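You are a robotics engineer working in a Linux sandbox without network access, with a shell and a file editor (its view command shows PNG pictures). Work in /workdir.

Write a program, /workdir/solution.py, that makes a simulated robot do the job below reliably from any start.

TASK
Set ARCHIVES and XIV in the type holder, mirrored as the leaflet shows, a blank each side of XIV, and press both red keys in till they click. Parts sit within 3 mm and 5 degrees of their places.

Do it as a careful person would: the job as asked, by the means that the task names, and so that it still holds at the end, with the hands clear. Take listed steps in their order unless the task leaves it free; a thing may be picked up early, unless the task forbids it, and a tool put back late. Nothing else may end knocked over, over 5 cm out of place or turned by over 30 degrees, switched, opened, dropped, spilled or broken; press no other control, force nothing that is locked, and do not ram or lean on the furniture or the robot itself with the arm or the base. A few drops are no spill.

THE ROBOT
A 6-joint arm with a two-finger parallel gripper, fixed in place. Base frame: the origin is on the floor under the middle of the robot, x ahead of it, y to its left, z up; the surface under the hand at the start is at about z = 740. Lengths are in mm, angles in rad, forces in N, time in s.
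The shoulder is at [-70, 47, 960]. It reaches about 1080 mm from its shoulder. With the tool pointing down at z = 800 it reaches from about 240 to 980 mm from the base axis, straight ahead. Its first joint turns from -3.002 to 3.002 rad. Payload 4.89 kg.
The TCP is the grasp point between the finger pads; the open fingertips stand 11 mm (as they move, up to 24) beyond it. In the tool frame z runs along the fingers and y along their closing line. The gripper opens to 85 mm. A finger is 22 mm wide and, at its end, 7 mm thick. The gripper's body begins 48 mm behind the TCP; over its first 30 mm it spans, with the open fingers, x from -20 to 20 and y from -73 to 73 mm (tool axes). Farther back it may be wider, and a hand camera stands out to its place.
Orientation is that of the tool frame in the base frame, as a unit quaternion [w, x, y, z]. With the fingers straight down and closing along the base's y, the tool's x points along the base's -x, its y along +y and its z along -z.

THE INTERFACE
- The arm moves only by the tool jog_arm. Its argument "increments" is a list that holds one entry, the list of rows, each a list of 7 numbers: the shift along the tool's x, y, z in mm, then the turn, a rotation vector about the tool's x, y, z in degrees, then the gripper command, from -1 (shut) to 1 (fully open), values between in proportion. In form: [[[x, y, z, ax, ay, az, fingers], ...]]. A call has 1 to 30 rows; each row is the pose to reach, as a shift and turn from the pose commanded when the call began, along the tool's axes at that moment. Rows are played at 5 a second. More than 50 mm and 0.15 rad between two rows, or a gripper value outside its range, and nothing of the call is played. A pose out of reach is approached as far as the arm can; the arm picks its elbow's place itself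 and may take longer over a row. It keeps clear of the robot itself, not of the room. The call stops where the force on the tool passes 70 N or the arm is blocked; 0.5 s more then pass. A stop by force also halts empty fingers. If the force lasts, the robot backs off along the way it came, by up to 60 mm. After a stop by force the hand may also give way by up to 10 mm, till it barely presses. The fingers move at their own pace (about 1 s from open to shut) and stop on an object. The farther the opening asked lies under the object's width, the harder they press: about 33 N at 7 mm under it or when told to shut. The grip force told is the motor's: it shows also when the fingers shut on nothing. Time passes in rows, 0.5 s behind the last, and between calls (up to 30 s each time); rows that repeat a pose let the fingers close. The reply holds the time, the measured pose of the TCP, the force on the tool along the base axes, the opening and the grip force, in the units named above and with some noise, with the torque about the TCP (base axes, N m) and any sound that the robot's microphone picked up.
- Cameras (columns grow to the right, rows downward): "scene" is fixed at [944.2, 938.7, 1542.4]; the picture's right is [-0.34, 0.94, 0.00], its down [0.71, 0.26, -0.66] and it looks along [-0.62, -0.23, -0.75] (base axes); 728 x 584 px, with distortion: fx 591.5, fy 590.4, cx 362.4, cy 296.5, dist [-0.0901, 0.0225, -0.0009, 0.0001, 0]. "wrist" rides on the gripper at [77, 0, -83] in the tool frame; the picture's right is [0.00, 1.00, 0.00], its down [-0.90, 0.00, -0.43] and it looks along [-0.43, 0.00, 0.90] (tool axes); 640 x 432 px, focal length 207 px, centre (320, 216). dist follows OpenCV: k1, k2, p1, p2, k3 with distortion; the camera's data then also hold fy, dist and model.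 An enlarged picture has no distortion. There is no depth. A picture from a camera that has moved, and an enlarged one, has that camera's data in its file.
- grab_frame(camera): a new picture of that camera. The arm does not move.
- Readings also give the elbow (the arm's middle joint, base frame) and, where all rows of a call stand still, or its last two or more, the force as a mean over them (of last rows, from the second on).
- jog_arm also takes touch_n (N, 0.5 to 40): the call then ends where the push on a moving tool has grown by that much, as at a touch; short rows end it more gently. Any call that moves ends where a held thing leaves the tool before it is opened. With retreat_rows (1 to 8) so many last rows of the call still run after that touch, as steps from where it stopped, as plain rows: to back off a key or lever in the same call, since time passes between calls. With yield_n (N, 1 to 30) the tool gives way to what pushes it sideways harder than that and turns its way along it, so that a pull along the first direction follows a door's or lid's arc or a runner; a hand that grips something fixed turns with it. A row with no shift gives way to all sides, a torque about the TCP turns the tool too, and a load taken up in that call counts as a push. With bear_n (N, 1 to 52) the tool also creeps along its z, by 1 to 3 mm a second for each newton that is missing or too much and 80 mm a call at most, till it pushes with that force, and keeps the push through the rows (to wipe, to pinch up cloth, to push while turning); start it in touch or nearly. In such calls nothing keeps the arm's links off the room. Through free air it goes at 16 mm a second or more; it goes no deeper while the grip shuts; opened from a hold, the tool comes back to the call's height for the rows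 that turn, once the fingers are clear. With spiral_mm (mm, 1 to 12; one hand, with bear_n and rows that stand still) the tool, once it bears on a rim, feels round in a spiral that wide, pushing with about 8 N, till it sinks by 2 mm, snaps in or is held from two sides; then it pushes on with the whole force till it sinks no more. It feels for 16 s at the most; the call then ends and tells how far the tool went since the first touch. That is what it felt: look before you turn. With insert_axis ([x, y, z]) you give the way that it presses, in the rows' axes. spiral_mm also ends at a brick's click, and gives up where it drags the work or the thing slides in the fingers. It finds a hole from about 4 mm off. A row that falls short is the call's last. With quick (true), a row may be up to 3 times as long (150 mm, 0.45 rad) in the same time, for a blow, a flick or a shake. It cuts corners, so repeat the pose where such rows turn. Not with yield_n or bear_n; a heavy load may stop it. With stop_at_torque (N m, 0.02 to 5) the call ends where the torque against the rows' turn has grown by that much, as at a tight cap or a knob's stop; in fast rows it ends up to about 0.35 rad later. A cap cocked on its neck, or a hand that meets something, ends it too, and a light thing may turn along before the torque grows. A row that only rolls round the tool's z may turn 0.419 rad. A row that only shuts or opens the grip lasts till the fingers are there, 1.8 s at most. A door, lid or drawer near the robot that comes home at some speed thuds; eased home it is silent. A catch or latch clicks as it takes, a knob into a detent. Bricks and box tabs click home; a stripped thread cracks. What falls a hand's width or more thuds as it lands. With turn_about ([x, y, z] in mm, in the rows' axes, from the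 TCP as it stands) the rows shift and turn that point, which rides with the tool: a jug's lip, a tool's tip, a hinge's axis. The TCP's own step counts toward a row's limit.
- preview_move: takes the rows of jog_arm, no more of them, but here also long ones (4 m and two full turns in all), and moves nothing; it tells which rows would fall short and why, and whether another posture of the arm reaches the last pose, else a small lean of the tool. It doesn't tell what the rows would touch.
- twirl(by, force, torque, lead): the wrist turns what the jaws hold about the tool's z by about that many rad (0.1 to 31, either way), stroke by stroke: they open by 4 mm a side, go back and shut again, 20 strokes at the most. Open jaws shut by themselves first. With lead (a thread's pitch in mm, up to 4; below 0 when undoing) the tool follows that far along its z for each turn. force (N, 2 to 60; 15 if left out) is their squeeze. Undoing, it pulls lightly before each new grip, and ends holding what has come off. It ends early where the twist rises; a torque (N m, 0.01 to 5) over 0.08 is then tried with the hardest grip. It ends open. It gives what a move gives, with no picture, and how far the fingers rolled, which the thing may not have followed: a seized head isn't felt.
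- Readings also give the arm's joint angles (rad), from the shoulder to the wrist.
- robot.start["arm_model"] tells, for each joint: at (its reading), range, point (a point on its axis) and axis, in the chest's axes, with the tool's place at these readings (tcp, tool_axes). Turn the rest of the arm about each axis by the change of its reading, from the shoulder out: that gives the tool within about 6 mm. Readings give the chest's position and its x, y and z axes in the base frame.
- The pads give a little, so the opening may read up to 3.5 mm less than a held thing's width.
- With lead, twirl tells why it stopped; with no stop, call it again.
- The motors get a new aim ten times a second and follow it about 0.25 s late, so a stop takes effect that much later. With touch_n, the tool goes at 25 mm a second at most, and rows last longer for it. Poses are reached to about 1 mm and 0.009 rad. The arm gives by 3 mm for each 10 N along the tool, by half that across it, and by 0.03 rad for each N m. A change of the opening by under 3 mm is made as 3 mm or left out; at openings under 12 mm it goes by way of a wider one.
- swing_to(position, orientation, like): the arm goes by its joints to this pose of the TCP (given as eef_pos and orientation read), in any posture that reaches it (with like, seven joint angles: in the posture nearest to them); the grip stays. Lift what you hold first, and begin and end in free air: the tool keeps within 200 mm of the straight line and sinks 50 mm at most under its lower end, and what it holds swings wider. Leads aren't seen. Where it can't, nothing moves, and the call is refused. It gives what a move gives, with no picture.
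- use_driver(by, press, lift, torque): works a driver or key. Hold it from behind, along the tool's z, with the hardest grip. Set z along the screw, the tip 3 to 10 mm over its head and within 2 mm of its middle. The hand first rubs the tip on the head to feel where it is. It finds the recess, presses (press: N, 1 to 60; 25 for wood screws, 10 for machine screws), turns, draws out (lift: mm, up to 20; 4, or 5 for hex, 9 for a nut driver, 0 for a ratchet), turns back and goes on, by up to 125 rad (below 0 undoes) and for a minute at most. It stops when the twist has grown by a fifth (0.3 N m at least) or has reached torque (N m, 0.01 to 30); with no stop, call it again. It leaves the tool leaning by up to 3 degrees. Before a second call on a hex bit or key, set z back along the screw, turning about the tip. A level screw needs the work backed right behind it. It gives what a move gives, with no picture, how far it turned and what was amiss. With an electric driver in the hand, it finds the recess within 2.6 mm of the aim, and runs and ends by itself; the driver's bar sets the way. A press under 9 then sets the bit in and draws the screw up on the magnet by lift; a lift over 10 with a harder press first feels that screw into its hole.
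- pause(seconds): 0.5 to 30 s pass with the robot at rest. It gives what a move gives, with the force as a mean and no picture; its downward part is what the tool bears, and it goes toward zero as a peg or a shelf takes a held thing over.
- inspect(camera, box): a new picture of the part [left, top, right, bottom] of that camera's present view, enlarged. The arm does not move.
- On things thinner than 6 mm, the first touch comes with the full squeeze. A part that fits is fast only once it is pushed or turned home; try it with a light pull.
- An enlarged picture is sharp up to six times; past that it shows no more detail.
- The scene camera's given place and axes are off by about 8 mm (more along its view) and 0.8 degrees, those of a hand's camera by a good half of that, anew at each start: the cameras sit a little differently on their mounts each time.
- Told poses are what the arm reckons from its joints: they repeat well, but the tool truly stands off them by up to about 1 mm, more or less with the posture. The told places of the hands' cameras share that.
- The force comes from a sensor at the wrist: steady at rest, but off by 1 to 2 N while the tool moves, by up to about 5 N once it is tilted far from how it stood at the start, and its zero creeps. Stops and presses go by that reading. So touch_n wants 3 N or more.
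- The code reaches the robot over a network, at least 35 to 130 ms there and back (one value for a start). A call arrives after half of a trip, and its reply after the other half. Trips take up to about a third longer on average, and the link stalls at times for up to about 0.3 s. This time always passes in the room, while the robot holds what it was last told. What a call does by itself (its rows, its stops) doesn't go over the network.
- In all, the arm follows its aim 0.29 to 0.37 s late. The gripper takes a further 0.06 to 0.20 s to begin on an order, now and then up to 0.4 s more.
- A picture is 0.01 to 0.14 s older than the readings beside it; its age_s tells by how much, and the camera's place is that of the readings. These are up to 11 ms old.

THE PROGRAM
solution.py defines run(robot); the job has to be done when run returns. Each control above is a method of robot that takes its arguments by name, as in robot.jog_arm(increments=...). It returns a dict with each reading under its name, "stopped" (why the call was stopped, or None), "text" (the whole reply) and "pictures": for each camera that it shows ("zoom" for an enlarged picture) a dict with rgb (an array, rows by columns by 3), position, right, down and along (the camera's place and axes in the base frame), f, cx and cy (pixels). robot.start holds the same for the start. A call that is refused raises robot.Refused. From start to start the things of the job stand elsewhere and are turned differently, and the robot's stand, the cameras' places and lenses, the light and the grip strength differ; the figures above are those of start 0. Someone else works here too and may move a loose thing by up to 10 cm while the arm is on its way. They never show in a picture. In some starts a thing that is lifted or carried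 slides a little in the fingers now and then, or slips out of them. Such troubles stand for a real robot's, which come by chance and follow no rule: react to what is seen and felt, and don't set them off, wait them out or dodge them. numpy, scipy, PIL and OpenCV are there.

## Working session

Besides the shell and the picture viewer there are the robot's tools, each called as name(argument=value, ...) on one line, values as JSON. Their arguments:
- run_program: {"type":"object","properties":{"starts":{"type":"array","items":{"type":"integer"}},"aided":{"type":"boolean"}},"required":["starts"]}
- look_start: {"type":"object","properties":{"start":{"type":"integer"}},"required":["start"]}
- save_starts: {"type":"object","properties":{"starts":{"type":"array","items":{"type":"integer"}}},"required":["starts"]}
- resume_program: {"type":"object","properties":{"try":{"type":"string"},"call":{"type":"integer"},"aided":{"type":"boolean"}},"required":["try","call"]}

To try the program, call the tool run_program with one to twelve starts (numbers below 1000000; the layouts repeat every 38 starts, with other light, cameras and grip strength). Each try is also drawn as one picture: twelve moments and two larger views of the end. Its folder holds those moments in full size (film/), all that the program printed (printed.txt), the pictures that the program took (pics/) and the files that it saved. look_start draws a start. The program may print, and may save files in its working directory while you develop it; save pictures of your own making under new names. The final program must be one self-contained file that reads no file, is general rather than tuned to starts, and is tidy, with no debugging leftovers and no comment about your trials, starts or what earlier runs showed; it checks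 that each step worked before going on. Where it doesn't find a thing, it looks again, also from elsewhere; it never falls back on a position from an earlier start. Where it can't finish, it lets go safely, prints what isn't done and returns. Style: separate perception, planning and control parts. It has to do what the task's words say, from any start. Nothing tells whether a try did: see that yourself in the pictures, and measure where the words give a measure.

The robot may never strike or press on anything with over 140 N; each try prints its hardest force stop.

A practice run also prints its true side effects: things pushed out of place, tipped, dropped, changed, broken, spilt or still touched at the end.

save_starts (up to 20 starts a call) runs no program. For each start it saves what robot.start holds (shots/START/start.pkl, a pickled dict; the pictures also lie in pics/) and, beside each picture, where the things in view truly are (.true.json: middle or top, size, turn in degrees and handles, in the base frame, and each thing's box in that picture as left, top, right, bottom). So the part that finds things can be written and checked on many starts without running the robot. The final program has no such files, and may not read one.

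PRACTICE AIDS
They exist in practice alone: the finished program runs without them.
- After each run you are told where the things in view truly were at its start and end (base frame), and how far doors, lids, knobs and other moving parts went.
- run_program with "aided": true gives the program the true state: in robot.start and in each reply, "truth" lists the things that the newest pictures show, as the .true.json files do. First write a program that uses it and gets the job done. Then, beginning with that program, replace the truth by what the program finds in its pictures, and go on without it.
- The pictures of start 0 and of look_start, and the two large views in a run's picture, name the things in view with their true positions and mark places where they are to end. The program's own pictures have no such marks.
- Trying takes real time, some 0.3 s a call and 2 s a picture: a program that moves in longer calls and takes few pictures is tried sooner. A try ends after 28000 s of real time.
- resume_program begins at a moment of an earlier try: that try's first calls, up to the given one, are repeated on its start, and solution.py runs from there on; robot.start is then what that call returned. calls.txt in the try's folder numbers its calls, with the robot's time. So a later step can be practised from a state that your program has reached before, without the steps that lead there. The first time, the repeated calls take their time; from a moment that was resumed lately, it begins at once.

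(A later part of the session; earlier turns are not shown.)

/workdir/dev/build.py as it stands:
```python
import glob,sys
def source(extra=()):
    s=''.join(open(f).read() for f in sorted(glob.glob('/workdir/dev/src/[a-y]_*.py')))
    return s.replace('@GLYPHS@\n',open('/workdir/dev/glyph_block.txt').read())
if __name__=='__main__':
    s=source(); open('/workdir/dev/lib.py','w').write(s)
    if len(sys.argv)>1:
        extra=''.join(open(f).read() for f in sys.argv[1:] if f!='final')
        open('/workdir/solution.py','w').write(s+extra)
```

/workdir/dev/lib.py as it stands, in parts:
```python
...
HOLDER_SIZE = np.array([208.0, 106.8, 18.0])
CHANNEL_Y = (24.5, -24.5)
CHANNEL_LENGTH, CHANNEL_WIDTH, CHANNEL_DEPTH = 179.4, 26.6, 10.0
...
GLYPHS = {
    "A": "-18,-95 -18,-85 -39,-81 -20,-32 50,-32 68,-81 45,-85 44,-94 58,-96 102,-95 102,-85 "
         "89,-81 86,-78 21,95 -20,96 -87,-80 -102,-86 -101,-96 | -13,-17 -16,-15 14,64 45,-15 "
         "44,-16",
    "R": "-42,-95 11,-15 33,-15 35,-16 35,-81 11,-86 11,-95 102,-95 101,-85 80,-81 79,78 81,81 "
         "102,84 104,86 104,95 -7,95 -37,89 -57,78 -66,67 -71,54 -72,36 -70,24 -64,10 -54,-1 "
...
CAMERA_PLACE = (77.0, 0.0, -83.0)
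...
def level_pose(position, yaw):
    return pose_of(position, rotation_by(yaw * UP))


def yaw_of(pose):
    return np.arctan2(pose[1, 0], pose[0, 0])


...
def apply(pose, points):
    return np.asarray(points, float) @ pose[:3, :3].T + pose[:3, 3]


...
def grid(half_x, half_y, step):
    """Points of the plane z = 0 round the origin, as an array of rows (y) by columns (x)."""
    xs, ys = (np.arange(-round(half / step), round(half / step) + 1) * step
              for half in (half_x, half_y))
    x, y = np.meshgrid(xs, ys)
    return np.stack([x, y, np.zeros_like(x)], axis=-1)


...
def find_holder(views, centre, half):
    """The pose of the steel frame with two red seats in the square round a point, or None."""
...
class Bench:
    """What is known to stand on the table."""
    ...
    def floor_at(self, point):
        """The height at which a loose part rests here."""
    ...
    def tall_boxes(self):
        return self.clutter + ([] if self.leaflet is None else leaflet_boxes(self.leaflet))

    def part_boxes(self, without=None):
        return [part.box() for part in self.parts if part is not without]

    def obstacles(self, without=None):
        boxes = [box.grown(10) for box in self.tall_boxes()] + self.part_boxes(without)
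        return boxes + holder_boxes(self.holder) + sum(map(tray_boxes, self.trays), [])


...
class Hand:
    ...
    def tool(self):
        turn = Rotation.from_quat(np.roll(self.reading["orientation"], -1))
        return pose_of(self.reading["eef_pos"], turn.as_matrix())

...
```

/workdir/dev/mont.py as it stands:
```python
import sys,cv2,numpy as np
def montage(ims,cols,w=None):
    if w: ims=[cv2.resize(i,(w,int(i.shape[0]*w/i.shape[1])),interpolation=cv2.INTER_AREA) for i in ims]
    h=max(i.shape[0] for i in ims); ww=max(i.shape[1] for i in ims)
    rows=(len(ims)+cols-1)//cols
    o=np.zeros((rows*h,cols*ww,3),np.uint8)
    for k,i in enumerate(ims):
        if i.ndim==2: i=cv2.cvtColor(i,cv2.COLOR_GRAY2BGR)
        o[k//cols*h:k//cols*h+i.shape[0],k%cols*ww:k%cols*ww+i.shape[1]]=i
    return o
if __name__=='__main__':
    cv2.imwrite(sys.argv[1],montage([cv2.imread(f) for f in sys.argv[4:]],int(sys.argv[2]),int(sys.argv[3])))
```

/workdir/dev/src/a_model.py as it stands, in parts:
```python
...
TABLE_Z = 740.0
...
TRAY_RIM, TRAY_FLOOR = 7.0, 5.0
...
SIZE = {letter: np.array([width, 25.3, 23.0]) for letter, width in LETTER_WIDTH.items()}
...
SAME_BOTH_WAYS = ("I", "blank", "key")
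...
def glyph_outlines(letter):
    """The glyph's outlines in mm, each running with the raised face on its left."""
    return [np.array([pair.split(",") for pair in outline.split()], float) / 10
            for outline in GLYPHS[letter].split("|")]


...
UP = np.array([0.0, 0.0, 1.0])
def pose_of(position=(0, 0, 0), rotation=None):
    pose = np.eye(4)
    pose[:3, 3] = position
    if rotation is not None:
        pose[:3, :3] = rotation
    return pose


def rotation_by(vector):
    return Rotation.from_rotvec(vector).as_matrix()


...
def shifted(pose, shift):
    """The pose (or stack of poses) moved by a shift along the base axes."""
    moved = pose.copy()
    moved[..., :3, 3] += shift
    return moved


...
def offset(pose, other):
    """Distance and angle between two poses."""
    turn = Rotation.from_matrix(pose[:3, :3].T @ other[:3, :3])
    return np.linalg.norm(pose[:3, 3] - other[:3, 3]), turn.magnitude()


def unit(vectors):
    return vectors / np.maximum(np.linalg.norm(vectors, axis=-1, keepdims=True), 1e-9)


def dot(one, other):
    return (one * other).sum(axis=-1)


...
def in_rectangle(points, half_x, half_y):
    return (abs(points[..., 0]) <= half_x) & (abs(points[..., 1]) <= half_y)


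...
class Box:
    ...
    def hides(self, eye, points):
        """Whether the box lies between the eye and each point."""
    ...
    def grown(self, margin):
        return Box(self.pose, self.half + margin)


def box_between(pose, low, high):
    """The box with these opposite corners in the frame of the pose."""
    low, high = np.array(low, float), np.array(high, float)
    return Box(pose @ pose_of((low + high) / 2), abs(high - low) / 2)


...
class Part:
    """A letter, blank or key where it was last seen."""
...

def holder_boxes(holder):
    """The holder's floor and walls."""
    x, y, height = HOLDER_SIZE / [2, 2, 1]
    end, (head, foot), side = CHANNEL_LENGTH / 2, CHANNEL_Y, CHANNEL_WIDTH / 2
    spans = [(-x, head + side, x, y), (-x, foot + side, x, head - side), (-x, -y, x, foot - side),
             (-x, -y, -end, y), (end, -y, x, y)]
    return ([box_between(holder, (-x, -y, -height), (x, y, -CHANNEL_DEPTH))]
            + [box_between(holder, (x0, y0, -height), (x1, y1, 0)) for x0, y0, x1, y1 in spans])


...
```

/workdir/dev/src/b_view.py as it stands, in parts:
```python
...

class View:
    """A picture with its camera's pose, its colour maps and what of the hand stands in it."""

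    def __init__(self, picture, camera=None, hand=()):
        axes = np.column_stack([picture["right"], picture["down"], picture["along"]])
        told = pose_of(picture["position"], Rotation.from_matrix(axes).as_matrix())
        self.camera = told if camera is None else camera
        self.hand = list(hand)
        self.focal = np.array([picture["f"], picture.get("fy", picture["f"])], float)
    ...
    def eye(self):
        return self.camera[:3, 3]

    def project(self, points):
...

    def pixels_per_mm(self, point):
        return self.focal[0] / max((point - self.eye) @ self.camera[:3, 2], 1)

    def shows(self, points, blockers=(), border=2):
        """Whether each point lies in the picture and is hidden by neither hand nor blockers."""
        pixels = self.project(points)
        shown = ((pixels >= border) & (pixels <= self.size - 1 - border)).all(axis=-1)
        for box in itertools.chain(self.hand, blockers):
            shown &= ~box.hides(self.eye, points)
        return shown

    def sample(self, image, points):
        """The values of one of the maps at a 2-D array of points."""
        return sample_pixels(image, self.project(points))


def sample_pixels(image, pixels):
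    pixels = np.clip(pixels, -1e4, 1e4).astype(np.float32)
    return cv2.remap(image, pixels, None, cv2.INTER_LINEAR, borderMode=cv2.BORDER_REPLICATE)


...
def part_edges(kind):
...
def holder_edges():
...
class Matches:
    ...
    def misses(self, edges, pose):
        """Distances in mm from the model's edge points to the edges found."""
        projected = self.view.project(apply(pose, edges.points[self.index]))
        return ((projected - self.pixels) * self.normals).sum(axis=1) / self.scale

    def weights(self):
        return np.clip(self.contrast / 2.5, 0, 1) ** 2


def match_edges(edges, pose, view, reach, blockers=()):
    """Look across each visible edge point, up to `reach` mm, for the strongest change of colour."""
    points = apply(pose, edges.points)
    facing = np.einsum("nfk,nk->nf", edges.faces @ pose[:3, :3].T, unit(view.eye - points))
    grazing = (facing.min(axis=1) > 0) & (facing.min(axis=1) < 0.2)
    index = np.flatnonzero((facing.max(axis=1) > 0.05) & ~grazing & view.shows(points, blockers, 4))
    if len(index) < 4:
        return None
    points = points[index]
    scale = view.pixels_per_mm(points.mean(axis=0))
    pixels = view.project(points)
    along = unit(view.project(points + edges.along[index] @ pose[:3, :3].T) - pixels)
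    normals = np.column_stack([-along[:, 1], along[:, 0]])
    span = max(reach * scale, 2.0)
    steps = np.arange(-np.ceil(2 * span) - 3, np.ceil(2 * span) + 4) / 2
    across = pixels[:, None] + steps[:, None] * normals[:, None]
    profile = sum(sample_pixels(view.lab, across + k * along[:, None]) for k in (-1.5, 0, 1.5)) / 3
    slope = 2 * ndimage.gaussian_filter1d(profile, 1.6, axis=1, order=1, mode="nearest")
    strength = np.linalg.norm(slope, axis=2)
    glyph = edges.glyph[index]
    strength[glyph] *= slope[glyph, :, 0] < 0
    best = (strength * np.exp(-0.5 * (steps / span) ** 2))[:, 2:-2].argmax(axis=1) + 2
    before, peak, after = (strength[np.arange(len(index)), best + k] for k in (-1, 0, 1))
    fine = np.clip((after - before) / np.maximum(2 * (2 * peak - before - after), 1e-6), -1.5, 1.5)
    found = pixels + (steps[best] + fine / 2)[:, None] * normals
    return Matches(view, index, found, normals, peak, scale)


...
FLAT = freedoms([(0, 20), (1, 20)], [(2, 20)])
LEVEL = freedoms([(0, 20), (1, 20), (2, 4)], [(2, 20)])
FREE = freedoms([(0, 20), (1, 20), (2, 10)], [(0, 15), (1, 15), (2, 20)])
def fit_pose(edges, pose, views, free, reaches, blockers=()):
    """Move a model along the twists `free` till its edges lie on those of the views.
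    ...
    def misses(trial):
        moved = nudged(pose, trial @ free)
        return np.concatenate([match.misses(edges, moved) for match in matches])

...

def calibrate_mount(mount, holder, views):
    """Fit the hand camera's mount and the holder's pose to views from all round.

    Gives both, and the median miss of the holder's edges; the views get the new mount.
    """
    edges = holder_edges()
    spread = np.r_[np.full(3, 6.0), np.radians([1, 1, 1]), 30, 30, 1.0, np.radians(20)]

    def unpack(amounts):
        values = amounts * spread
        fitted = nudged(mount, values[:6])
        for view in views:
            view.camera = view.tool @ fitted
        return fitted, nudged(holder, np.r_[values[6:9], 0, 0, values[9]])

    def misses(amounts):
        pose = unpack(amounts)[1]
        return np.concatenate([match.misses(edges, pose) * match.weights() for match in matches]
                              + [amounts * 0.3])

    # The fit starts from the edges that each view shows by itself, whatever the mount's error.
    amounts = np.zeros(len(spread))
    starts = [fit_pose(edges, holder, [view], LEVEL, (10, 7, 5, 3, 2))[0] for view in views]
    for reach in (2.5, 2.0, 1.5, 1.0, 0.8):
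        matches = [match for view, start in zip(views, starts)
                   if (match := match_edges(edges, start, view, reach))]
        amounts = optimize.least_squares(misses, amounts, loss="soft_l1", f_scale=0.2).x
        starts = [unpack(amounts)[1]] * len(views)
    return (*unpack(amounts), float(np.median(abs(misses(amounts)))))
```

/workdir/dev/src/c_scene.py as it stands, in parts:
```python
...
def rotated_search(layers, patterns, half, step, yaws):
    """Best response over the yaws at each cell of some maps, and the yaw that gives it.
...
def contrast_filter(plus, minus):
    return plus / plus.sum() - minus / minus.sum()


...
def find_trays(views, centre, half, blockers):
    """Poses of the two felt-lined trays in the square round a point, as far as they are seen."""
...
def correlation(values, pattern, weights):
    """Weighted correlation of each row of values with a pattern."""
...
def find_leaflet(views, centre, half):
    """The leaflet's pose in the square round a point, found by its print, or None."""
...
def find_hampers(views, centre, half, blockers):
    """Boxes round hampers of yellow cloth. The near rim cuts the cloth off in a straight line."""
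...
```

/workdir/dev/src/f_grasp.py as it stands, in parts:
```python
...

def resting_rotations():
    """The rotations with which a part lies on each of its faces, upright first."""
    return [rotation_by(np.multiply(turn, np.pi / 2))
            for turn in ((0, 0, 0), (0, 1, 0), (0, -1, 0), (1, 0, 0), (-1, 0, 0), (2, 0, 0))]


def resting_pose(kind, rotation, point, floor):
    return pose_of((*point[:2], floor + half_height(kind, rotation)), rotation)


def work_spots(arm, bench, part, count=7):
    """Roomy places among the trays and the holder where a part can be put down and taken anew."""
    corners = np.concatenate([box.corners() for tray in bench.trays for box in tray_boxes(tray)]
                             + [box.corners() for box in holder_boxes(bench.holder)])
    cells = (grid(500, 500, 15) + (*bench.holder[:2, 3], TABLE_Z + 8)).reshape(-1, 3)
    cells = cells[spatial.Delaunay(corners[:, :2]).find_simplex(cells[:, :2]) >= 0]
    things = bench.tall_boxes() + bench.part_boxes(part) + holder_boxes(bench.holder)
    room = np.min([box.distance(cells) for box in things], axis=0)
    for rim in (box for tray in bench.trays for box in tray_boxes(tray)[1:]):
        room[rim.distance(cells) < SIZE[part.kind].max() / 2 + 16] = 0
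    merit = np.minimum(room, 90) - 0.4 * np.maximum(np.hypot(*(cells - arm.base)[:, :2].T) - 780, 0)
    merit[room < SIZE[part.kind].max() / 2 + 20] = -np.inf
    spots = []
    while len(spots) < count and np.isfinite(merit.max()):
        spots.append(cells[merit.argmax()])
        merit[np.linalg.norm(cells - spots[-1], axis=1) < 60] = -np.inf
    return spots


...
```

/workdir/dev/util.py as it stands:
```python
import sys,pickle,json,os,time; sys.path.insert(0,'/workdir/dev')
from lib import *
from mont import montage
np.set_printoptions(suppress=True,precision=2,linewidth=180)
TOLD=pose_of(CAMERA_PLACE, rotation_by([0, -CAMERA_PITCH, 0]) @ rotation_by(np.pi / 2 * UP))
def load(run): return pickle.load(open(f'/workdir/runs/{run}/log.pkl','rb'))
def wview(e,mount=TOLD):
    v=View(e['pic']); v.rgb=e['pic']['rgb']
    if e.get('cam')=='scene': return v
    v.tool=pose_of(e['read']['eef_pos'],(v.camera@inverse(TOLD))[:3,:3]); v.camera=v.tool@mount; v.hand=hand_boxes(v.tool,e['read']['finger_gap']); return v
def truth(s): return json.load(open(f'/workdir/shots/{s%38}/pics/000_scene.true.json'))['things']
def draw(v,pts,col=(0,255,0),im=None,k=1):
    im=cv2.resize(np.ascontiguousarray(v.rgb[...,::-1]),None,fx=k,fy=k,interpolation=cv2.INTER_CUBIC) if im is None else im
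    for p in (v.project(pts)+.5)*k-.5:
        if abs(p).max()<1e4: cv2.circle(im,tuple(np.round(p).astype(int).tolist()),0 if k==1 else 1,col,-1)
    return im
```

View /workdir/dev/m.png

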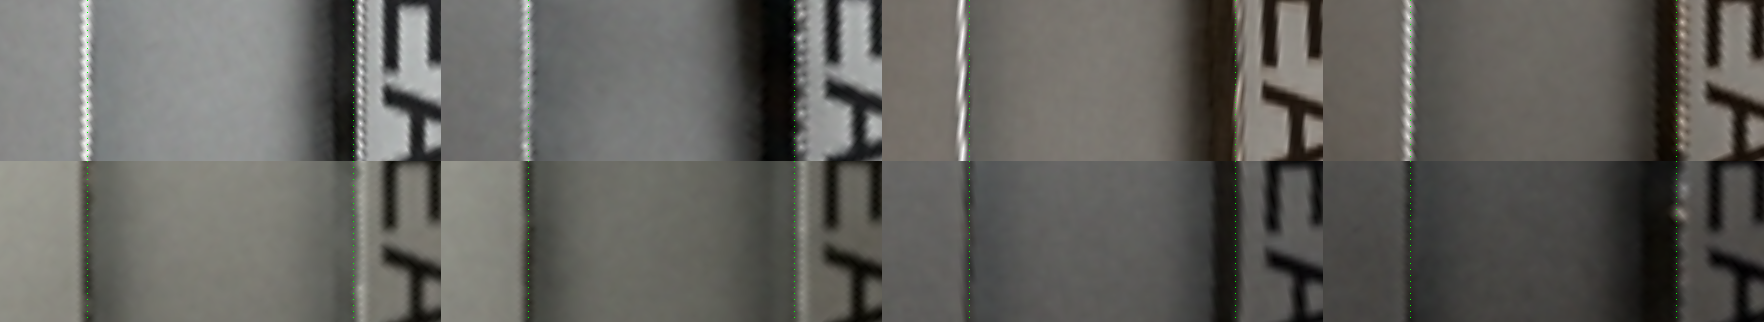

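```bash
cd /workdir; python3 - <<'EOF'
s=open('dev/src/b_view.py').read()
s=s.replace('''    strength[glyph] *= slope[glyph, :, 0] < 0
''','''    strength[glyph] *= slope[glyph, :, 0] < 0
    # Smoothing again makes one edge of the two flanks of a thin highlight on a bevel.
    strength = ndimage.gaussian_filter1d(strength, SMOOTH, axis=1, mode="nearest")
''').replace("profile, 1.6, axis=1","profile, SM0, axis=1").replace("np.ceil(2 * span) - 3, np.ceil(2 * span) + 4","np.ceil(2 * span) - 7, np.ceil(2 * span) + 8").replace("[:, 2:-2].argmax(axis=1) + 2","[:, 6:-6].argmax(axis=1) + 6").replace("class View:","SMOOTH=2.5; SM0=1.0\nclass View:")
open('dev/src/b_view.py','w').write(s)
s=open('dev/src/a_model.py').read()
s=s.replace("(24.5, -24.5)","(24.4, -24.4)")
open('dev/src/a_model.py','w').write(s)
EOF
python3 dev/build.py; cd dev; cat > t_cal2.py <<'EOF'
from util import *
import lib,warnings; warnings.simplefilter('ignore')
E=holder_edges(); P=E.points
names=np.array([('y=%.1f'%p[1]) if abs(a[0])>.5 else ('x=%.1f'%p[0]) for p,a in zip(P,E.along)])
U=sorted(set(names),key=lambda n:(n[0],float(n[2:])))
data=[]
for s in (4,12,18,1):
    D=load(f'011_start{s}'); V=[wview(e) for e in D['log'] if e['tag']=='over']; C=[wview(e) for e in D['log'] if e['tag']=='cal']
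    data.append((s,find_holder(V,V[0].tool[:3,3],300),C))
for lib.SM0,lib.SMOOTH in ((1.6,.1),(1.0,2.0),(1.0,3.0),(1.0,4.0),(0.7,3.0)):
  print(lib.SM0,lib.SMOOTH)
  for s,H,C in data:
    R=[];S=[]
    for k,v in enumerate(C):
        Q,sc=fit_pose(E,H,[v],LEVEL,(10,7,5,3,2)); Q,sc=fit_pose(E,Q,[v],FREE,(2,1.5,1))
        m=match_edges(E,Q,v,1.5); d=m.misses(E,Q)
        ax=np.where(abs(E.along[m.index,0:1])>.5,[0,1,0],[1,0,0])@Q[:3,:3].T
        W=apply(Q,P[m.index]); g=((v.project(W+ax)-v.project(W))*m.normals).sum(1)
        d=-d*m.scale/g; R.append([np.median(d[names[m.index]==u]) for u in U]); S.append(sc)
    print('  ',s,round(np.mean(S),2),np.nanmean(R,0),np.sqrt(np.nanmean(np.square(R))).round(2))
EOF
python3 t_cal2.py
```

```text
1.6 0.1
   4 0.74 [ 0.81 -0.01 -0.16 -0.56 -0.02  0.27  0.05  0.99 -0.1   0.14] 0.52
   12 0.74 [ 0.12 -0.46  0.48 -0.05 -0.52  0.14 -0.97  0.19 -0.42  0.02] 0.46
   18 0.99 [ 0.02 -0.02 -0.04  0.    0.05 -0.26  0.08 -0.08 -0.    0.02] 0.11
   1 0.99 [-0.05  0.23 -0.15  0.04  0.06 -0.02 -0.05 -0.04  0.01  0.01] 0.13
1.0 2.0
   4 0.74 [ 0.55 -0.13  0.07 -0.38 -0.06  0.57 -0.08  0.81 -0.09  0.22] 0.44
   12 0.81 [ 0.22 -0.35  0.36 -0.18 -0.31  0.09 -0.9   0.11 -0.33  0.03] 0.39
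   18 0.99 [ 0.02 -0.   -0.04 -0.01  0.05 -0.21  0.03 -0.05  0.02  0.04] 0.09
   1 0.98 [-0.05  0.16 -0.06  0.03  0.07 -0.02 -0.09 -0.01 -0.02  0.  ] 0.1
1.0 3.0
   4 0.85 [ 0.4  -0.22  0.17 -0.3  -0.11  0.31 -0.25  0.46 -0.16  0.19] 0.34
   12 0.86 [ 0.31 -0.27  0.39 -0.16 -0.2   0.08 -0.67  0.16 -0.21  0.05] 0.34
   18 0.99 [ 0.03  0.01 -0.02 -0.03  0.05 -0.13 -0.07  0.02  0.03  0.05] 0.08
   1 0.98 [-0.07  0.07  0.17  0.    0.05  0.02 -0.15  0.05 -0.08 -0.02] 0.11
1.0 4.0
   4 0.86 [ 0.2  -0.32  0.17 -0.28 -0.13  0.28 -0.33  0.39 -0.15  0.22] 0.31
   12 0.85 [ 0.32 -0.24  0.38 -0.14 -0.18  0.07 -0.63  0.15 -0.18  0.06] 0.32
   18 0.97 [ 0.02  0.01 -0.02 -0.03  0.03 -0.07 -0.15  0.08  0.01  0.06] 0.09
   1 0.96 [-0.07  0.03  0.23  0.01  0.02  0.08 -0.26  0.09 -0.18 -0.03] 0.16
0.7 3.0
   4 0.87 [ 0.33 -0.25  0.2  -0.34 -0.09  0.26 -0.22  0.43 -0.16  0.18] 0.31
   12 0.87 [ 0.34 -0.26  0.41 -0.14 -0.16  0.06 -0.62  0.17 -0.18  0.06] 0.33
   18 0.99 [ 0.03  0.01  0.01 -0.05  0.04 -0.13 -0.11  0.03  0.05  0.04] 0.08
   1 0.97 [-0.06  0.06  0.2  -0.    0.05  0.02 -0.17  0.07 -0.08 -0.02] 0.12
```

```bash
cd /workdir; python3 - <<'EOF'
s=open('dev/src/b_view.py').read()
s=s.replace("SMOOTH=2.5; SM0=1.0\n","").replace("SMOOTH","3.0").replace("SM0","0.8")
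s=s.replace("spread = np.r_[np.full(3, 6.0), np.radians([1, 1, 1]), 30, 30, 1.0, np.radians(20)]","spread = np.r_[np.full(3, 3.5), np.radians([.4, .4, .4]), 30, 30, 0.5, np.radians(20)]")
s=s.replace('''        return np.concatenate([match.misses(edges, pose) * match.weights() for match in matches]
                              + [amounts * 0.3])
''','''        miss = np.concatenate([match.misses(edges, pose) * match.weights() for match in matches])
        return np.r_[miss / (1 + (miss / 0.5) ** 2) ** 0.25, 1.5 * amounts]
''').replace('optimize.least_squares(misses, amounts, loss="soft_l1", f_scale=0.2).x','optimize.least_squares(misses, amounts).x')
s=s.replace("    for reach in (2.5, 2.0, 1.5, 1.0, 0.8):","    for reach in (2.0, 2.0, 1.5, 1.0):")
open('dev/src/b_view.py','w').write(s)
EOF
python3 dev/build.py; cd dev; cat > t_cal.py <<'EOF'
from util import *
M={}; ims=[]
for s in (4,12,18,1):
    D=load(f'011_start{s}'); V=[wview(e) for e in D['log'] if e['tag']=='over']; C=[wview(e) for e in D['log'] if e['tag']=='cal']
    H=find_holder(V,V[0].tool[:3,3],300)
    m,H,miss=calibrate_mount(TOLD,H,C+V)
    print(s,m[:3,3]-CAMERA_PLACE,np.degrees(Rotation.from_matrix(m[:3,:3]@TOLD[:3,:3].T).as_rotvec()),H[:3,3],np.degrees(yaw_of(H)).round(2),round(miss,2))
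    V=[wview(e,m) for e in D['log'] if e['tag']=='over']
    Lf=find_leaflet(V,D['start']['bench'][2][:3,3],20); b=Bench(H,Lf); b.clutter=find_hampers(V,H[:3,3],760,[]); Tr=find_trays(V,H[:3,3],520,b.obstacles())
    M[s]=(m,H,Lf,Tr,[(c.pose,c.half) for c in b.clutter])
    T=[e for e in D['log'] if e['tag']=='tray']
    ims+=[T[i]['pic']['rgb'][...,::-1] for i in ((0,3,5) if s!=12 else (1,4,6))]
pickle.dump(M,open('mounts.pkl','wb'))
cv2.imwrite('m.png',montage(ims,3,600))
EOF
python3 t_cal.py
```

```text
4 [ 3.19  1.85 -3.73] [-0.17 -0.21  0.28] [342.65 800.35 758.33] 4.29 0.31
12 [ 0.44 -0.15  0.13] [-0.12  0.   -0.87] [761.07 339.58 758.04] -22.64 0.28
18 [-0.23  3.52  2.64] [-0.08  0.25 -0.16] [296.39 773.85 757.97] -106.33 0.17
1 [-3.54 -0.85  2.18] [ 0.23 -0.15  0.6 ] [344.05 774.71 758.12] -67.6 0.18
```

View /workdir/dev/m.png

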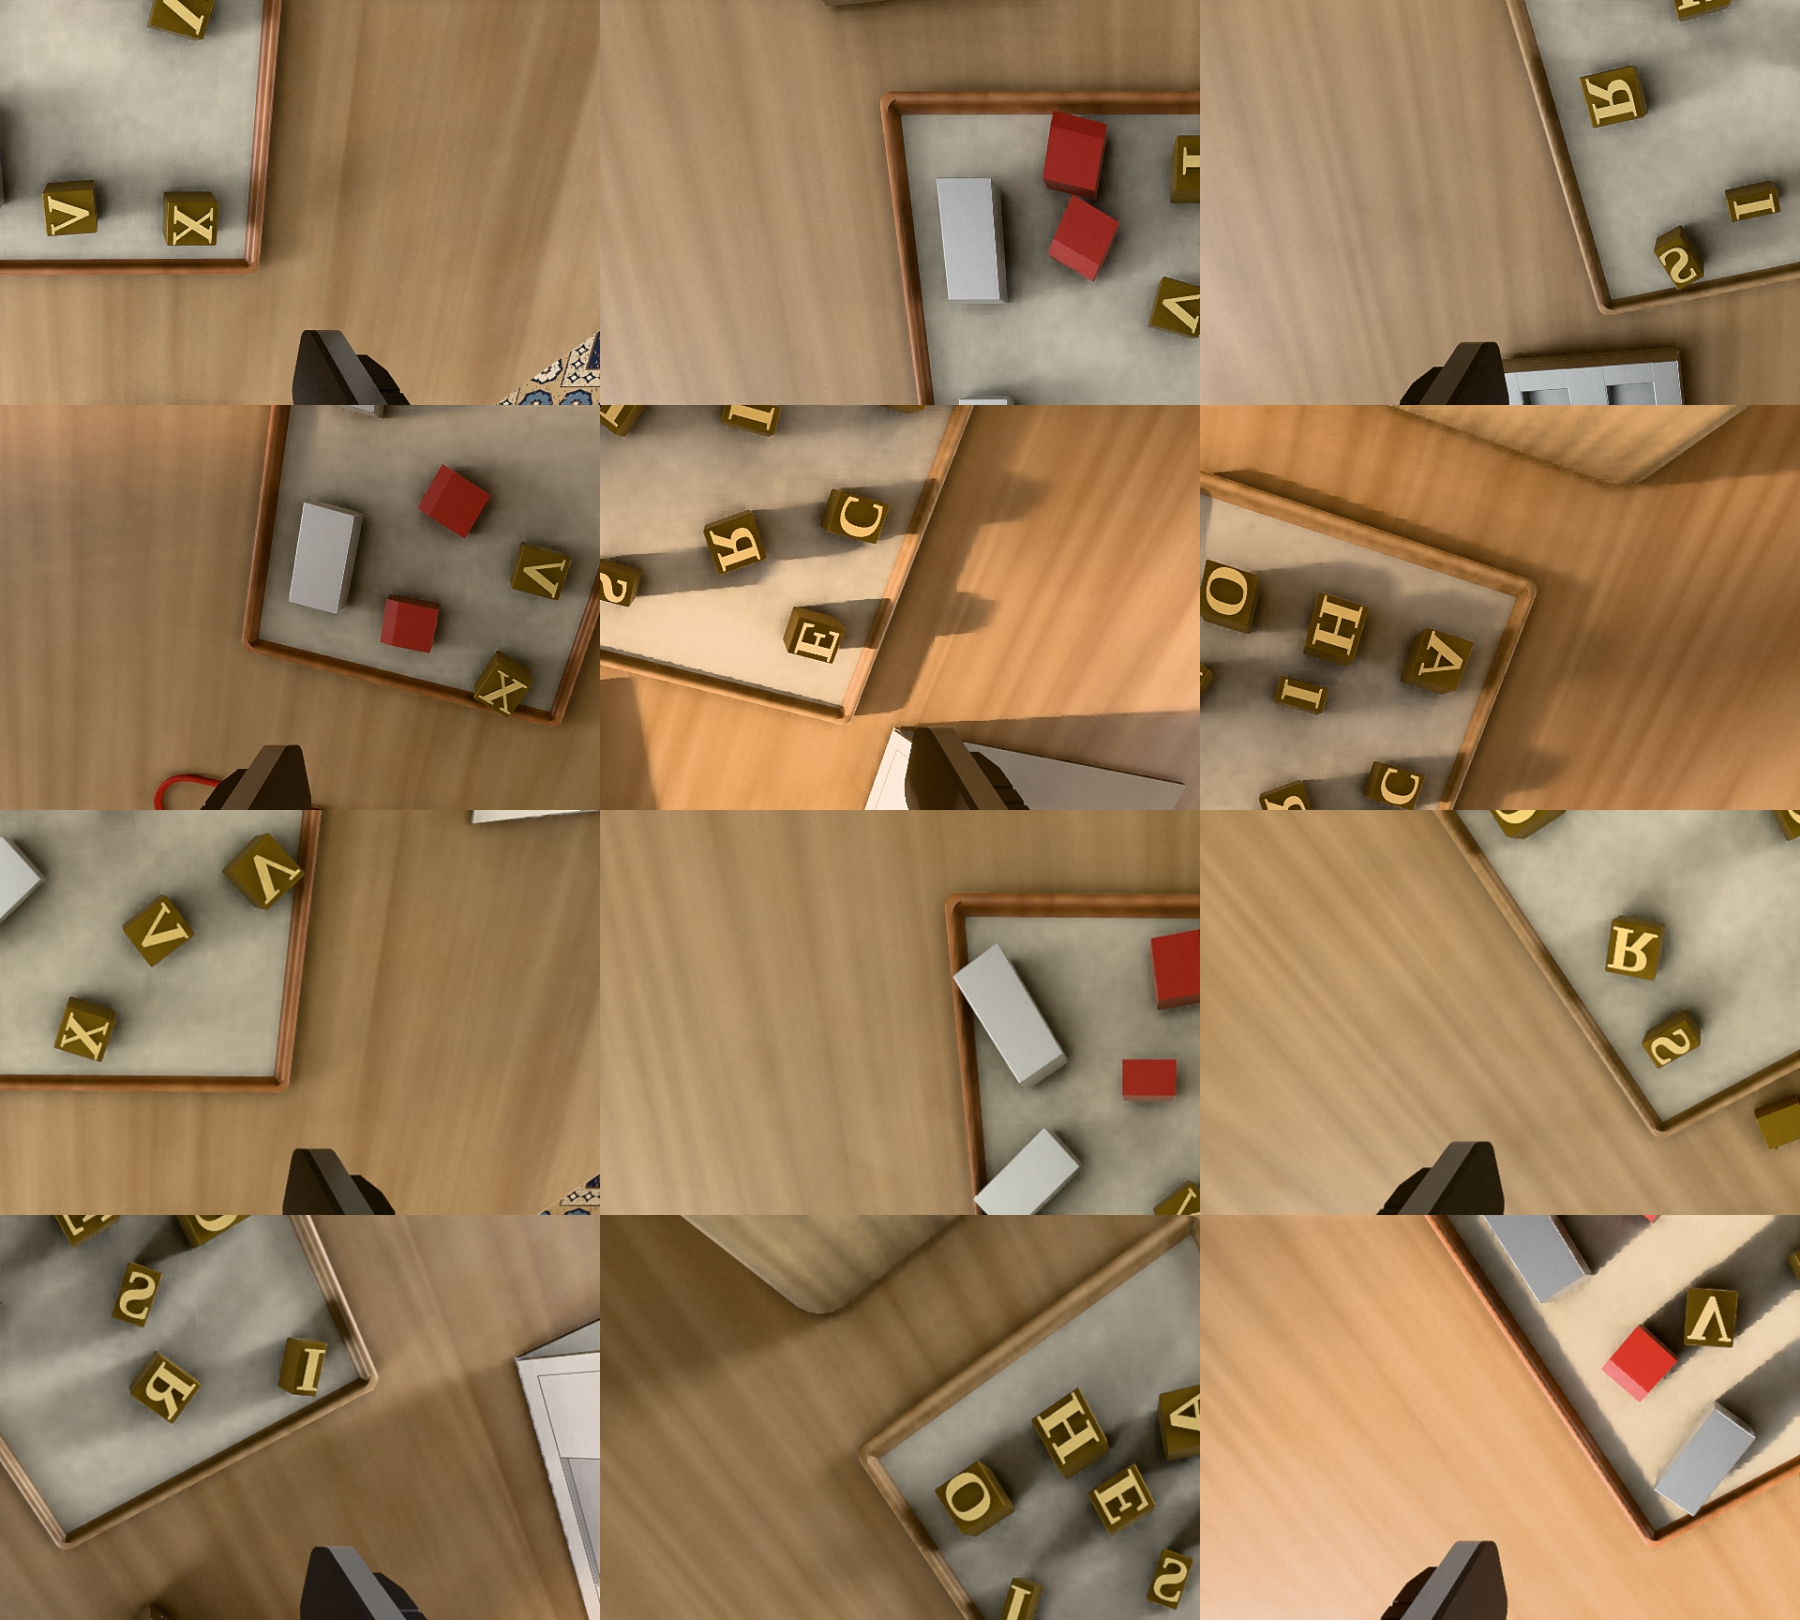

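```bash
cd /workdir/dev; cat > t_col.py <<'EOF'
from util import *
M=pickle.load(open('mounts.pkl','rb')); ims=[]
for s in (4,12,18,1):
    D=load(f'011_start{s}'); E=[e for e in D['log'] if isinstance(e['tag'],dict)]
    pick=[0,4,5]+([7] if s!=18 else [2])
    for i in pick:
        v=wview(E[i],M[s][0]); ims.append(v.rgb[...,::-1])
    for i in (0 if s!=18 else 2,):
        v=wview(E[i],M[s][0]); ims.append(np.uint8(np.clip((v.warmth+.2)*300,0,255))); 
        ims.append(np.uint8(np.clip((v.tint+1.5)*85,0,255)))
    for e in D['log']:
        if e['tag']!='tray': continue
        v=wview(e,M[s][0])
        for t in truth(s):
            if 'blank' in t['name']:
                T=level_pose((*t['centre'][:2],764),np.radians(t['yaw'])); a=apply(T,grid(20,8,2)); 
                if v.shows(a).all():
                    r=apply(T,grid(50,40,2)); 
                    print(s,'blank w',np.percentile(v.sample(v.warmth,a),[5,50,95]),'t',np.median(v.sample(v.tint,a)).round(2),'around w',np.percentile(v.sample(v.warmth,r)[:6],[5,50,95]),np.percentile(v.sample(v.warmth,r)[-6:],[5,50,95]))
cv2.imwrite('m.png',montage(ims,6,320))
EOF
python3 t_col.py
```

```text
4 blank w [-0.02 -0.01 -0.01] t 0.0 around w [0.41 0.45 0.76] [0.14 0.15 1.14]
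4 blank w [-0.01  0.    0.01] t 0.01 around w [0.46 0.54 0.98] [0.14 0.18 0.4 ]
12 blank w [0.06 0.07 0.08] t 0.01 around w [0.62 0.7  1.25] [0.24 0.3  0.95]
12 blank w [0.08 0.1  0.11] t 0.01 around w [0.75 0.89 1.45] [0.28 0.33 0.38]
18 blank w [0.05 0.06 0.06] t 0.05 around w [0.21 0.51 1.04] [0.2  0.22 0.23]
18 blank w [0.06 0.07 0.07] t 0.05 around w [0.23 0.58 1.2 ] [0.23 0.25 1.45]
1 blank w [-0.01 -0.    0.01] t -0.0 around w [0.24 0.29 1.24] [0.25 0.64 1.72]
1 blank w [-0.01 -0.    0.01] t -0.0 around w [0.25 0.29 1.16] [0.25 0.63 1.71]
1 blank w [0.   0.01 0.02] t -0.0 around w [0.41 0.75 1.56] [0.27 0.33 0.42]
```

View /workdir/dev/m.png

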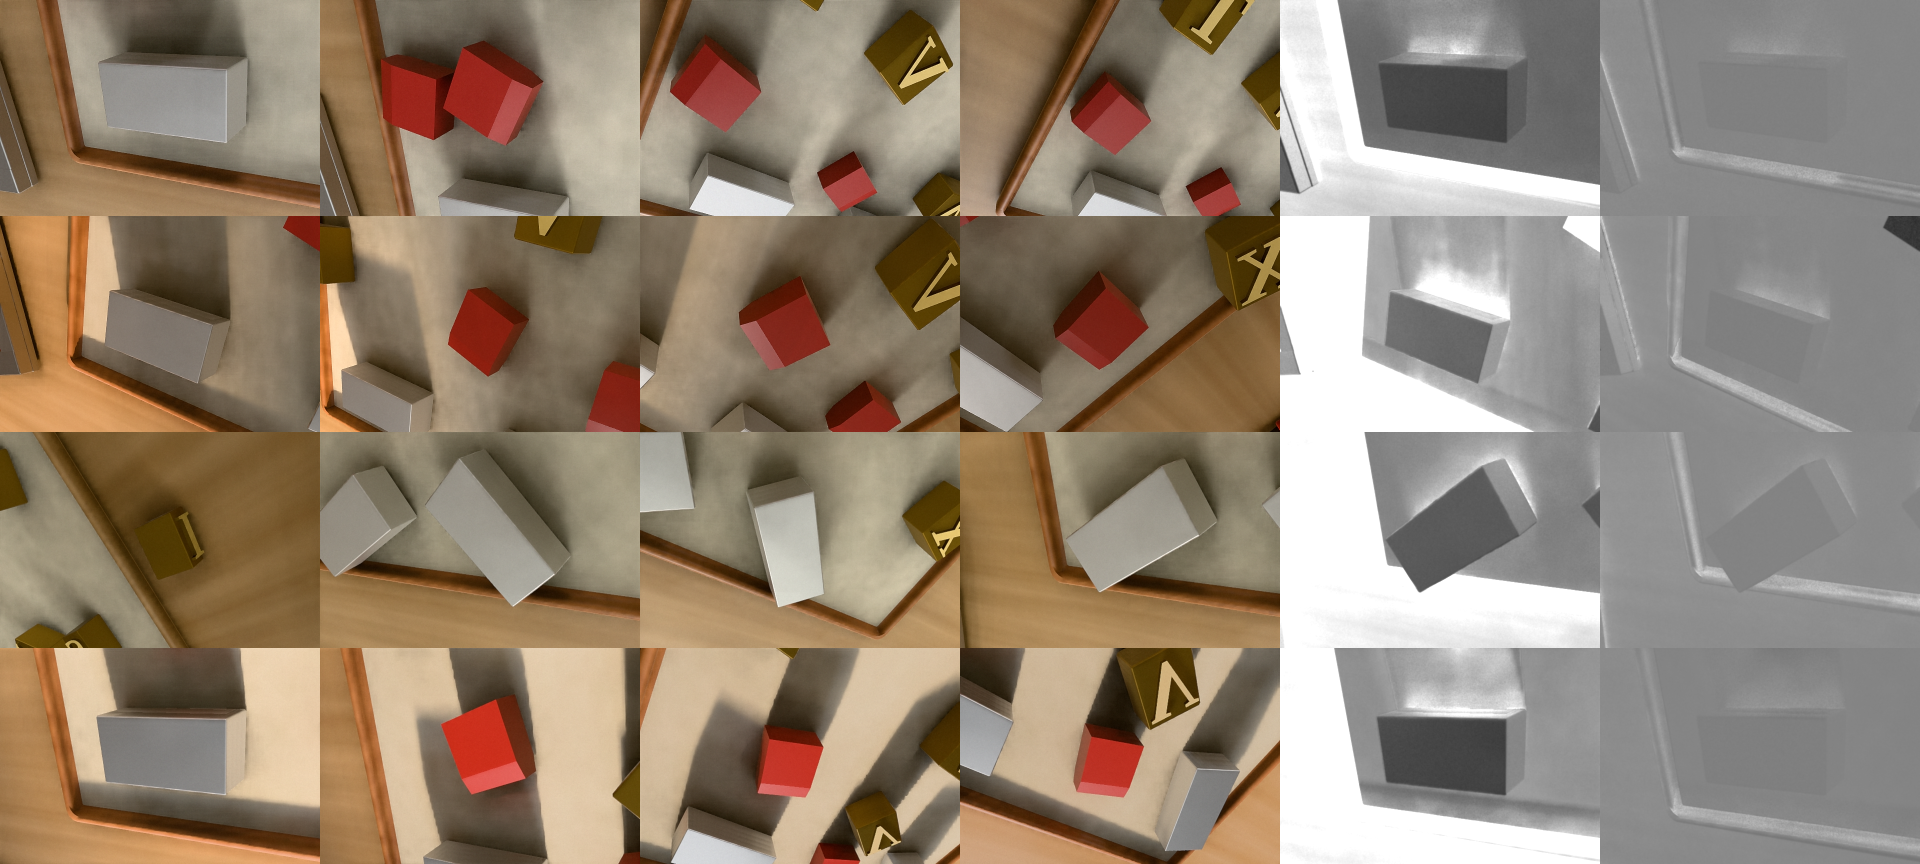

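```bash
cd /workdir; cat > dev/src/d_parts.py <<'EOF'


# =================================================================================================
# Perception: letters, blanks and keys
# =================================================================================================

def material_of(kind):
    return {"blank": "steel", "key": "red"}.get(kind, "brass")


def material_map(view, material):
    """How much each pixel looks like a material, from 0 to 1."""
    if material == "steel":
        coldest = np.percentile(view.warmth, 0.5)
        return np.clip(1.2 - (view.warmth - coldest) / 0.2, 0, 1)
    if material == "red":
        return np.clip((-view.tint - 0.3) / 0.3, 0, 1)
    return np.clip((view.tint - 0.5) / 0.3, 0, 1)


@lru_cache(None)
def glyph_image(letter, blur):
    """The glyph at ten pixels a millimetre, round pixel (200, 200)."""
    image = np.zeros((401, 401), np.float32)
    cv2.fillPoly(image, [np.int32(outline * 10 + 200.5) for outline in glyph_outlines(letter)], 1)
    return cv2.GaussianBlur(image, (0, 0), 10 * blur)


def glyph_pattern(letter, points, blur):
    """The glyph's brightness at points of its plane, and which of them lie over the body."""
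    return (sample_pixels(glyph_image(letter, blur), points[..., :2] * 10 + 200).ravel(),
            in_rectangle(points, *SIZE[letter][:2] / 2 - 0.4).ravel())


@lru_cache(None)
def glyph_filters():
    """For each letter and yaw: a zero-mean pattern of unit power, and the body's mask."""
    names = list(itertools.product(GLYPHS, np.radians(np.arange(0, 360, 10))))
    patterns, masks = map(np.float32, zip(*(
        glyph_pattern(letter, grid(17, 17, 1) @ rotation_by(yaw * UP), 0.7) for letter, yaw in names)))
    patterns = (patterns - (dot(patterns, masks) / masks.sum(axis=1))[:, None]) * masks
    return names, unit(patterns), masks


def glyph_likeness(letter, pose, view):
    """Correlation between a letter's glyph and what the view shows in its place."""
    cells = grid(13, 13, 0.35)
    points = apply(pose, cells + SIZE[letter][2] / 2 * UP)
    pattern, on_body = glyph_pattern(letter, cells, 0.3)
    seen = view.sample(view.light - view.tint, points).ravel()
    return float(correlation(seen, pattern, on_body & view.shows(points).ravel()))


def find_letters(view, floor_at, blockers):
    """The letters that stand with their glyphs up."""
    height = SIZE["A"][2]
    cells = grid(210, 210, 1) + view.middle_at(TABLE_Z + TRAY_FLOOR + height)
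    blur = 0.5 * view.pixels_per_mm(cells[210, 210])
    face = view.sample(cv2.GaussianBlur(view.light - view.tint, (0, 0), blur), cells)
    brass = view.sample(material_map(view, "brass"), cells) * view.shows(cells, blockers)
    likely = (ndimage.uniform_filter(brass, 19) > 0.25) & ndimage.binary_erosion(
        view.shows(cells), iterations=14)
    rows, columns = np.nonzero(likely)
    if not len(rows):
        return []
    windows = np.lib.stride_tricks.sliding_window_view(np.pad(face - face.mean(), 17), (35, 35))
    windows = windows[rows, columns].reshape(len(rows), -1)
    names, patterns, masks = glyph_filters()
    power = windows ** 2 @ masks.T - (windows @ masks.T) ** 2 / masks.sum(axis=1)
    scores = windows @ patterns.T / np.sqrt(np.maximum(power, 0) + 0.01 * masks.sum(axis=1))
    letters, points = [], cells[rows, columns]
    while scores.max() > 0.62:
        near = np.linalg.norm(points - points[scores.max(axis=1).argmax()], axis=1)
        local, fits = np.flatnonzero(near < 7), []
        for letter, chosen in zip(GLYPHS, np.split(np.arange(len(names)), len(GLYPHS))):
            block = scores[np.ix_(local, chosen)]
            if block.max() < scores.max() - 0.15:
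                continue
            cell, turn = np.unravel_index(block.argmax(), block.shape)
            top = view.along_ray(points[local[cell]], floor_at(points[local[cell]]) + height)
            for flip in (0, np.pi):
                pose = level_pose(top - height / 2 * UP, names[chosen[turn]][1] + flip)
                pose, _ = fit_pose(part_edges(letter), pose, [view], FLAT, (1.5, 1, 1))
                fits.append(Part(letter, pose, glyph_likeness(letter, pose, view)))
        letters.append(max(fits, key=lambda part: part.score))
        scores[near < 14] = 0
    return [letter for letter in letters if letter.score > 0.75]


def find_patches(view, material, blockers):
    """Middles and strengths of part-sized patches of a material that no known thing explains."""
    step = 1.5
    cells = grid(210, 210, step) + view.middle_at(TABLE_Z + 20)
    layer = view.sample(material_map(view, material), cells)
    shown = view.shows(cells, blockers)
    if material == "steel":
        x, y = SIZE["blank"][:2] / 2
        strength, _ = rotated_search(
            [np.where(shown, layer, 0.5)],
            lambda points: [contrast_filter(in_rectangle(points, x - 2, y - 3), in_rectangle(
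                points, x + 6, y + 6) & ~in_rectangle(points, x + 1.5, y + 1.5))],
            40, step, np.radians(np.arange(0, 180, 10)))
        strength *= shown
    else:
        solid = cv2.morphologyEx(layer * shown, cv2.MORPH_OPEN, np.ones((6, 6), np.uint8))
        strength = cv2.GaussianBlur(solid, (0, 0), 7 / step)
    patches = []
    while strength.max() > 0.45:
        best = np.unravel_index(strength.argmax(), strength.shape)
        patches.append((float(strength[best]), cells[best]))
        strength[np.linalg.norm(cells - cells[best], axis=-1) < 26] = 0
    return patches


def place_by_outline(kind, face, views, point, floor):
    """The pose near a point, resting on a face, in which a part best covers its colour."""
    step = 1.5
    cells = grid(60, 60, step) + (*point[:2], floor)
    cells = [view.along_ray(cells + (point[2] - floor) * UP, floor) for view in views]
    layers = [view.sample(material_map(view, material_of(kind)), seen)
              for view, seen in zip(views, cells)]
    best_score, best = -np.inf, None
    for yaw in np.radians(np.arange(0, 180, 12)):
        pose = resting_pose(kind, rotation_by(yaw * UP) @ face, point, floor)
        box = Box(pose, SIZE[kind] / 2)
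        if kind == "blank":  # Its sides mirror the surroundings, so only its top counts.
            box = Box(shifted(pose, (pose[2, 3] - floor) * UP), box.half * (abs(face[2]) < 0.5) + 0.1)
        response = 0
        for view, seen, layer in zip(views, cells, layers):
            inside = box.hides(view.eye, seen)
            ring = ndimage.binary_dilation(inside, iterations=4) & ~inside
            response += cv2.filter2D(layer, -1, np.float32(contrast_filter(inside, ring)))
        response = response[30:-30, 30:-30]
        if response.max() > best_score:
            row, column = np.unravel_index(response.argmax(), response.shape)
            best_score, best = response.max(), shifted(pose, step * np.array([column - 10, row - 10, 0]))
    return best


def same_place(kind, pose, other):
    """Whether two poses put a part the same way, as far as its shape tells."""
    turn = pose[:3, :3].T @ other[:3, :3]
    alike = abs(np.diag(turn)) if kind == "blank" else np.diag(turn)
    if kind in SAME_BOTH_WAYS:
        alike[:2] = abs(alike[:2])
    return alike.min() > 0.9 and offset(pose, other)[0] < 6


def identify(kinds, views, point, floor, blockers):
    """Which of the kinds lies near a point, and how. Gives the part and its lead over any rival."""
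    fits = []
    for kind in kinds:
        edges, faces = part_edges(kind), resting_rotations()
        for face in faces[:1] + faces[1:5:2]:
            start = place_by_outline(kind, face, views, point, floor)
            tried = []
            for over, quarters in itertools.product((0, np.pi), range(4)):
                turn = rotation_by(quarters * np.pi / 2 * UP) @ start[:3, :3]
                pose = pose_of(start[:3, 3], turn @ rotation_by(over * face[0]))
                if any(same_place(kind, pose, other) for other in tried):
                    continue
                tried.append(pose)
                pose, score = fit_pose(edges, pose, views, FLAT, (4, 2.5, 1.5, 1), blockers)
                fits.append((edge_evidence(edges, pose, views, blockers), Part(kind, pose, score)))
    evidence, best = max(fits, key=lambda fit: fit[0])
    rival = max(other for other, part in fits
                if part.kind != best.kind or not same_place(best.kind, best.pose, part.pose))
    return best, (evidence - rival) / len(views)
EOF
python3 - <<'EOF'
s=open('/workdir/dev/src/b_view.py').read()
s=s.replace('''    def pixels_per_mm(self''','''    def along_ray(self, points, z):
        """Where the lines of sight through some points reach a height."""
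        rays = points - self.eye
        return self.eye + rays * (z - self.eye[2]) / rays[..., 2:]

    def middle_at(self, z):
        """The point at a height that shows in the middle of the picture."""
        flat = (self.size / 2 - self.centre) / self.focal
        return self.along_ray(apply(self.camera, (*flat, 1)), z)

    def pixels_per_mm(self''')
s=s.replace('''def calibrate_mount''','''def edge_evidence(edges, pose, views, blockers=()):
    """The count of visible edge points that lie on an edge, less a part of those that do not."""
    matches = [match for view in views if (match := match_edges(edges, pose, view, 1.0, blockers))]
    return sum((np.exp(-(match.misses(edges, pose) / 0.5) ** 2) * np.minimum(match.contrast, 1)
                - 0.35).sum() for match in matches)


def calibrate_mount''')
open('/workdir/dev/src/b_view.py','w').write(s)
s=open('/workdir/dev/src/f_grasp.py').read()
a=s.index('def resting_rotations'); b=s.index('def work_spots')
blk=s[a:b]; s=s[:a]+s[b:]
open('/workdir/dev/src/f_grasp.py','w').write(s)
s=open('/workdir/dev/src/a_model.py').read()
s=s.replace('def holder_boxes',blk+'def holder_boxes')
open('/workdir/dev/src/a_model.py','w').write(s)
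EOF
python3 dev/build.py; cd dev; cat > t_parts.py <<'EOF'
from util import *
M=pickle.load(open('mounts.pkl','rb')); ims=[]
for s in (4,12,18,1):
    D=load(f'011_start{s}'); m,H,Lf,Tr,Hm=M[s]; bench=Bench(H,Lf,Tr,[Box(*b) for b in Hm]); T=truth(s)
    V=[wview(e,m) for e in D['log'] if e['tag']=='tray']; t0=time.time()
    bl=bench.tall_boxes()+[box_between(H,(-107,-56,-18),(107,56,2))]
    found=sorted((p for v in V for p in find_letters(v,bench.floor_at,bl)),key=lambda p:-p.score)
    for p in found:
        if all(np.linalg.norm(p.position-q.position)>10 for q in bench.parts): bench.parts.append(p)
    out=[]
    for p in bench.parts:
        t=min(T,key=lambda t:np.linalg.norm(p.position-t['centre']))
        ok=t['name']==f'letter {p.kind.lower()} type'
        out.append('%s %.2f'%(p.kind,p.score)+(' (%.1f %.1f %.0f)'%(*(p.position-t['centre'])[:2],(np.degrees(yaw_of(p.pose))-t['yaw']+180)%360-180) if ok else ' ?'))
    print(s,len(found),'%.1fs'%(time.time()-t0),'; '.join(out)); t0=time.time()
    for mat in ('red','steel','brass'):
        print('   ',mat,[(round(a,2),*p[:2].astype(int).tolist()) for v in V for a,p in find_patches(v,mat,bl+[b.grown(2) for b in bench.part_boxes()])])
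    print('    %.1fs'%(time.time()-t0))
    E=[e for e in D['log'] if isinstance(e['tag'],dict)]
    for e0,e1 in zip(E[::2],E[1::2]):
        t=e0['tag']; t0=time.time(); kinds=['key'] if 'key' in t['name'] else ['blank'] if 'blank' in t['name'] else list(GLYPHS)
        vs=[wview(e,m) for e in (e0,e1)]; pt=np.array([*t['centre'][:2],760.])+(4,-3,0)
        p,lead=identify(kinds,vs,pt,bench.floor_at(pt),bench.part_boxes())
        print('   ',t['name'],t['yaw'],t['tilt'],'->',p.kind,(p.position-t['centre']).round(1),'up',p.pose[2,:3].round(),'nose yaw %.0f'%np.degrees(np.arctan2(-p.pose[1,2],-p.pose[0,2]) if abs(p.pose[2,2])<.5 else yaw_of(p.pose)),'score %.2f lead %.0f %.1fs'%(p.score,lead,time.time()-t0))
        if p.kind!='blank' and len(ims)<12: ims.append(draw(vs[0],apply(p.pose,part_edges(p.kind).points))[60:372,160:480])
cv2.imwrite('m.png',montage(ims,5))
EOF
OMP_NUM_THREADS=1 python3 t_parts.py
```

```text
4 17 1.6s V 0.93 (0.5 -1.2 0); I 0.92 ?; H 0.92 (0.1 -1.0 0); R 0.92 (-0.5 -1.2 -0); O 0.91 ?; X 0.89 (0.1 -1.2 -0); E 0.88 (-1.2 -1.6 -1); C 0.88 (-0.4 -1.2 0); S 0.88 (-0.6 -1.1 -0); I 0.87 (-0.8 -0.6 -180); A 0.87 (0.3 -0.6 0); V 0.86 (-0.0 -1.0 0); I 0.86 (0.3 -0.9 -180)
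    red [(0.89, 139, 731), (0.88, 174, 734), (0.89, 138, 730), (0.89, 173, 733)]
    steel [(0.5, -6, 712), (0.48, 8, 654), (0.48, 79, 655), (0.46, 43, 655), (0.7, 33, 784), (0.62, 156, 563), (0.53, 199, 563), (0.69, 135, 786), (0.66, 706, 692), (0.5, 651, 665), (0.47, 598, 654), (0.46, 700, 717), (0.64, 681, 806), (0.48, 623, 807), (0.47, 698, 731), (0.46, 687, 780)]
    brass []
    1.8s
    blank spacer 180.0 0 -> blank [ 0.6 -1.1 -0.2] up [0. 0. 1.] nose yaw -0 score 0.83 lead 74 0.3s
    blank spacer 180.0 0 -> blank [ 0.3 -0.7 -0.2] up [0. 0. 1.] nose yaw -0 score 0.96 lead 81 0.3sTraceback (most recent call last):
  File "/workdir/dev/t_parts.py", line 23, in <module>
    p,lead=identify(kinds,vs,pt,bench.floor_at(pt),bench.part_boxes())
           ~~~~~~~~^^^^^^^^^^^^^^^^^^^^^^^^^^^^^^^^^^^^^^^^^^^^^^^^^^^
  File "/workdir/dev/lib.py", line 913, in identify
    if any(same_place(kind, pose, other) for other in tried):
       ~~~^^^^^^^^^^^^^^^^^^^^^^^^^^^^^^^^^^^^^^^^^^^^^^^^^^
  File "/workdir/dev/lib.py", line 913, in <genexpr>
    if any(same_place(kind, pose, other) for other in tried):
           ~~~~~~~~~~^^^^^^^^^^^^^^^^^^^
  File "/workdir/dev/lib.py", line 898, in same_place
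    alike[:2] = abs(alike[:2])
    ~~~~~^^^^
ValueError: assignment destination is read-only
```

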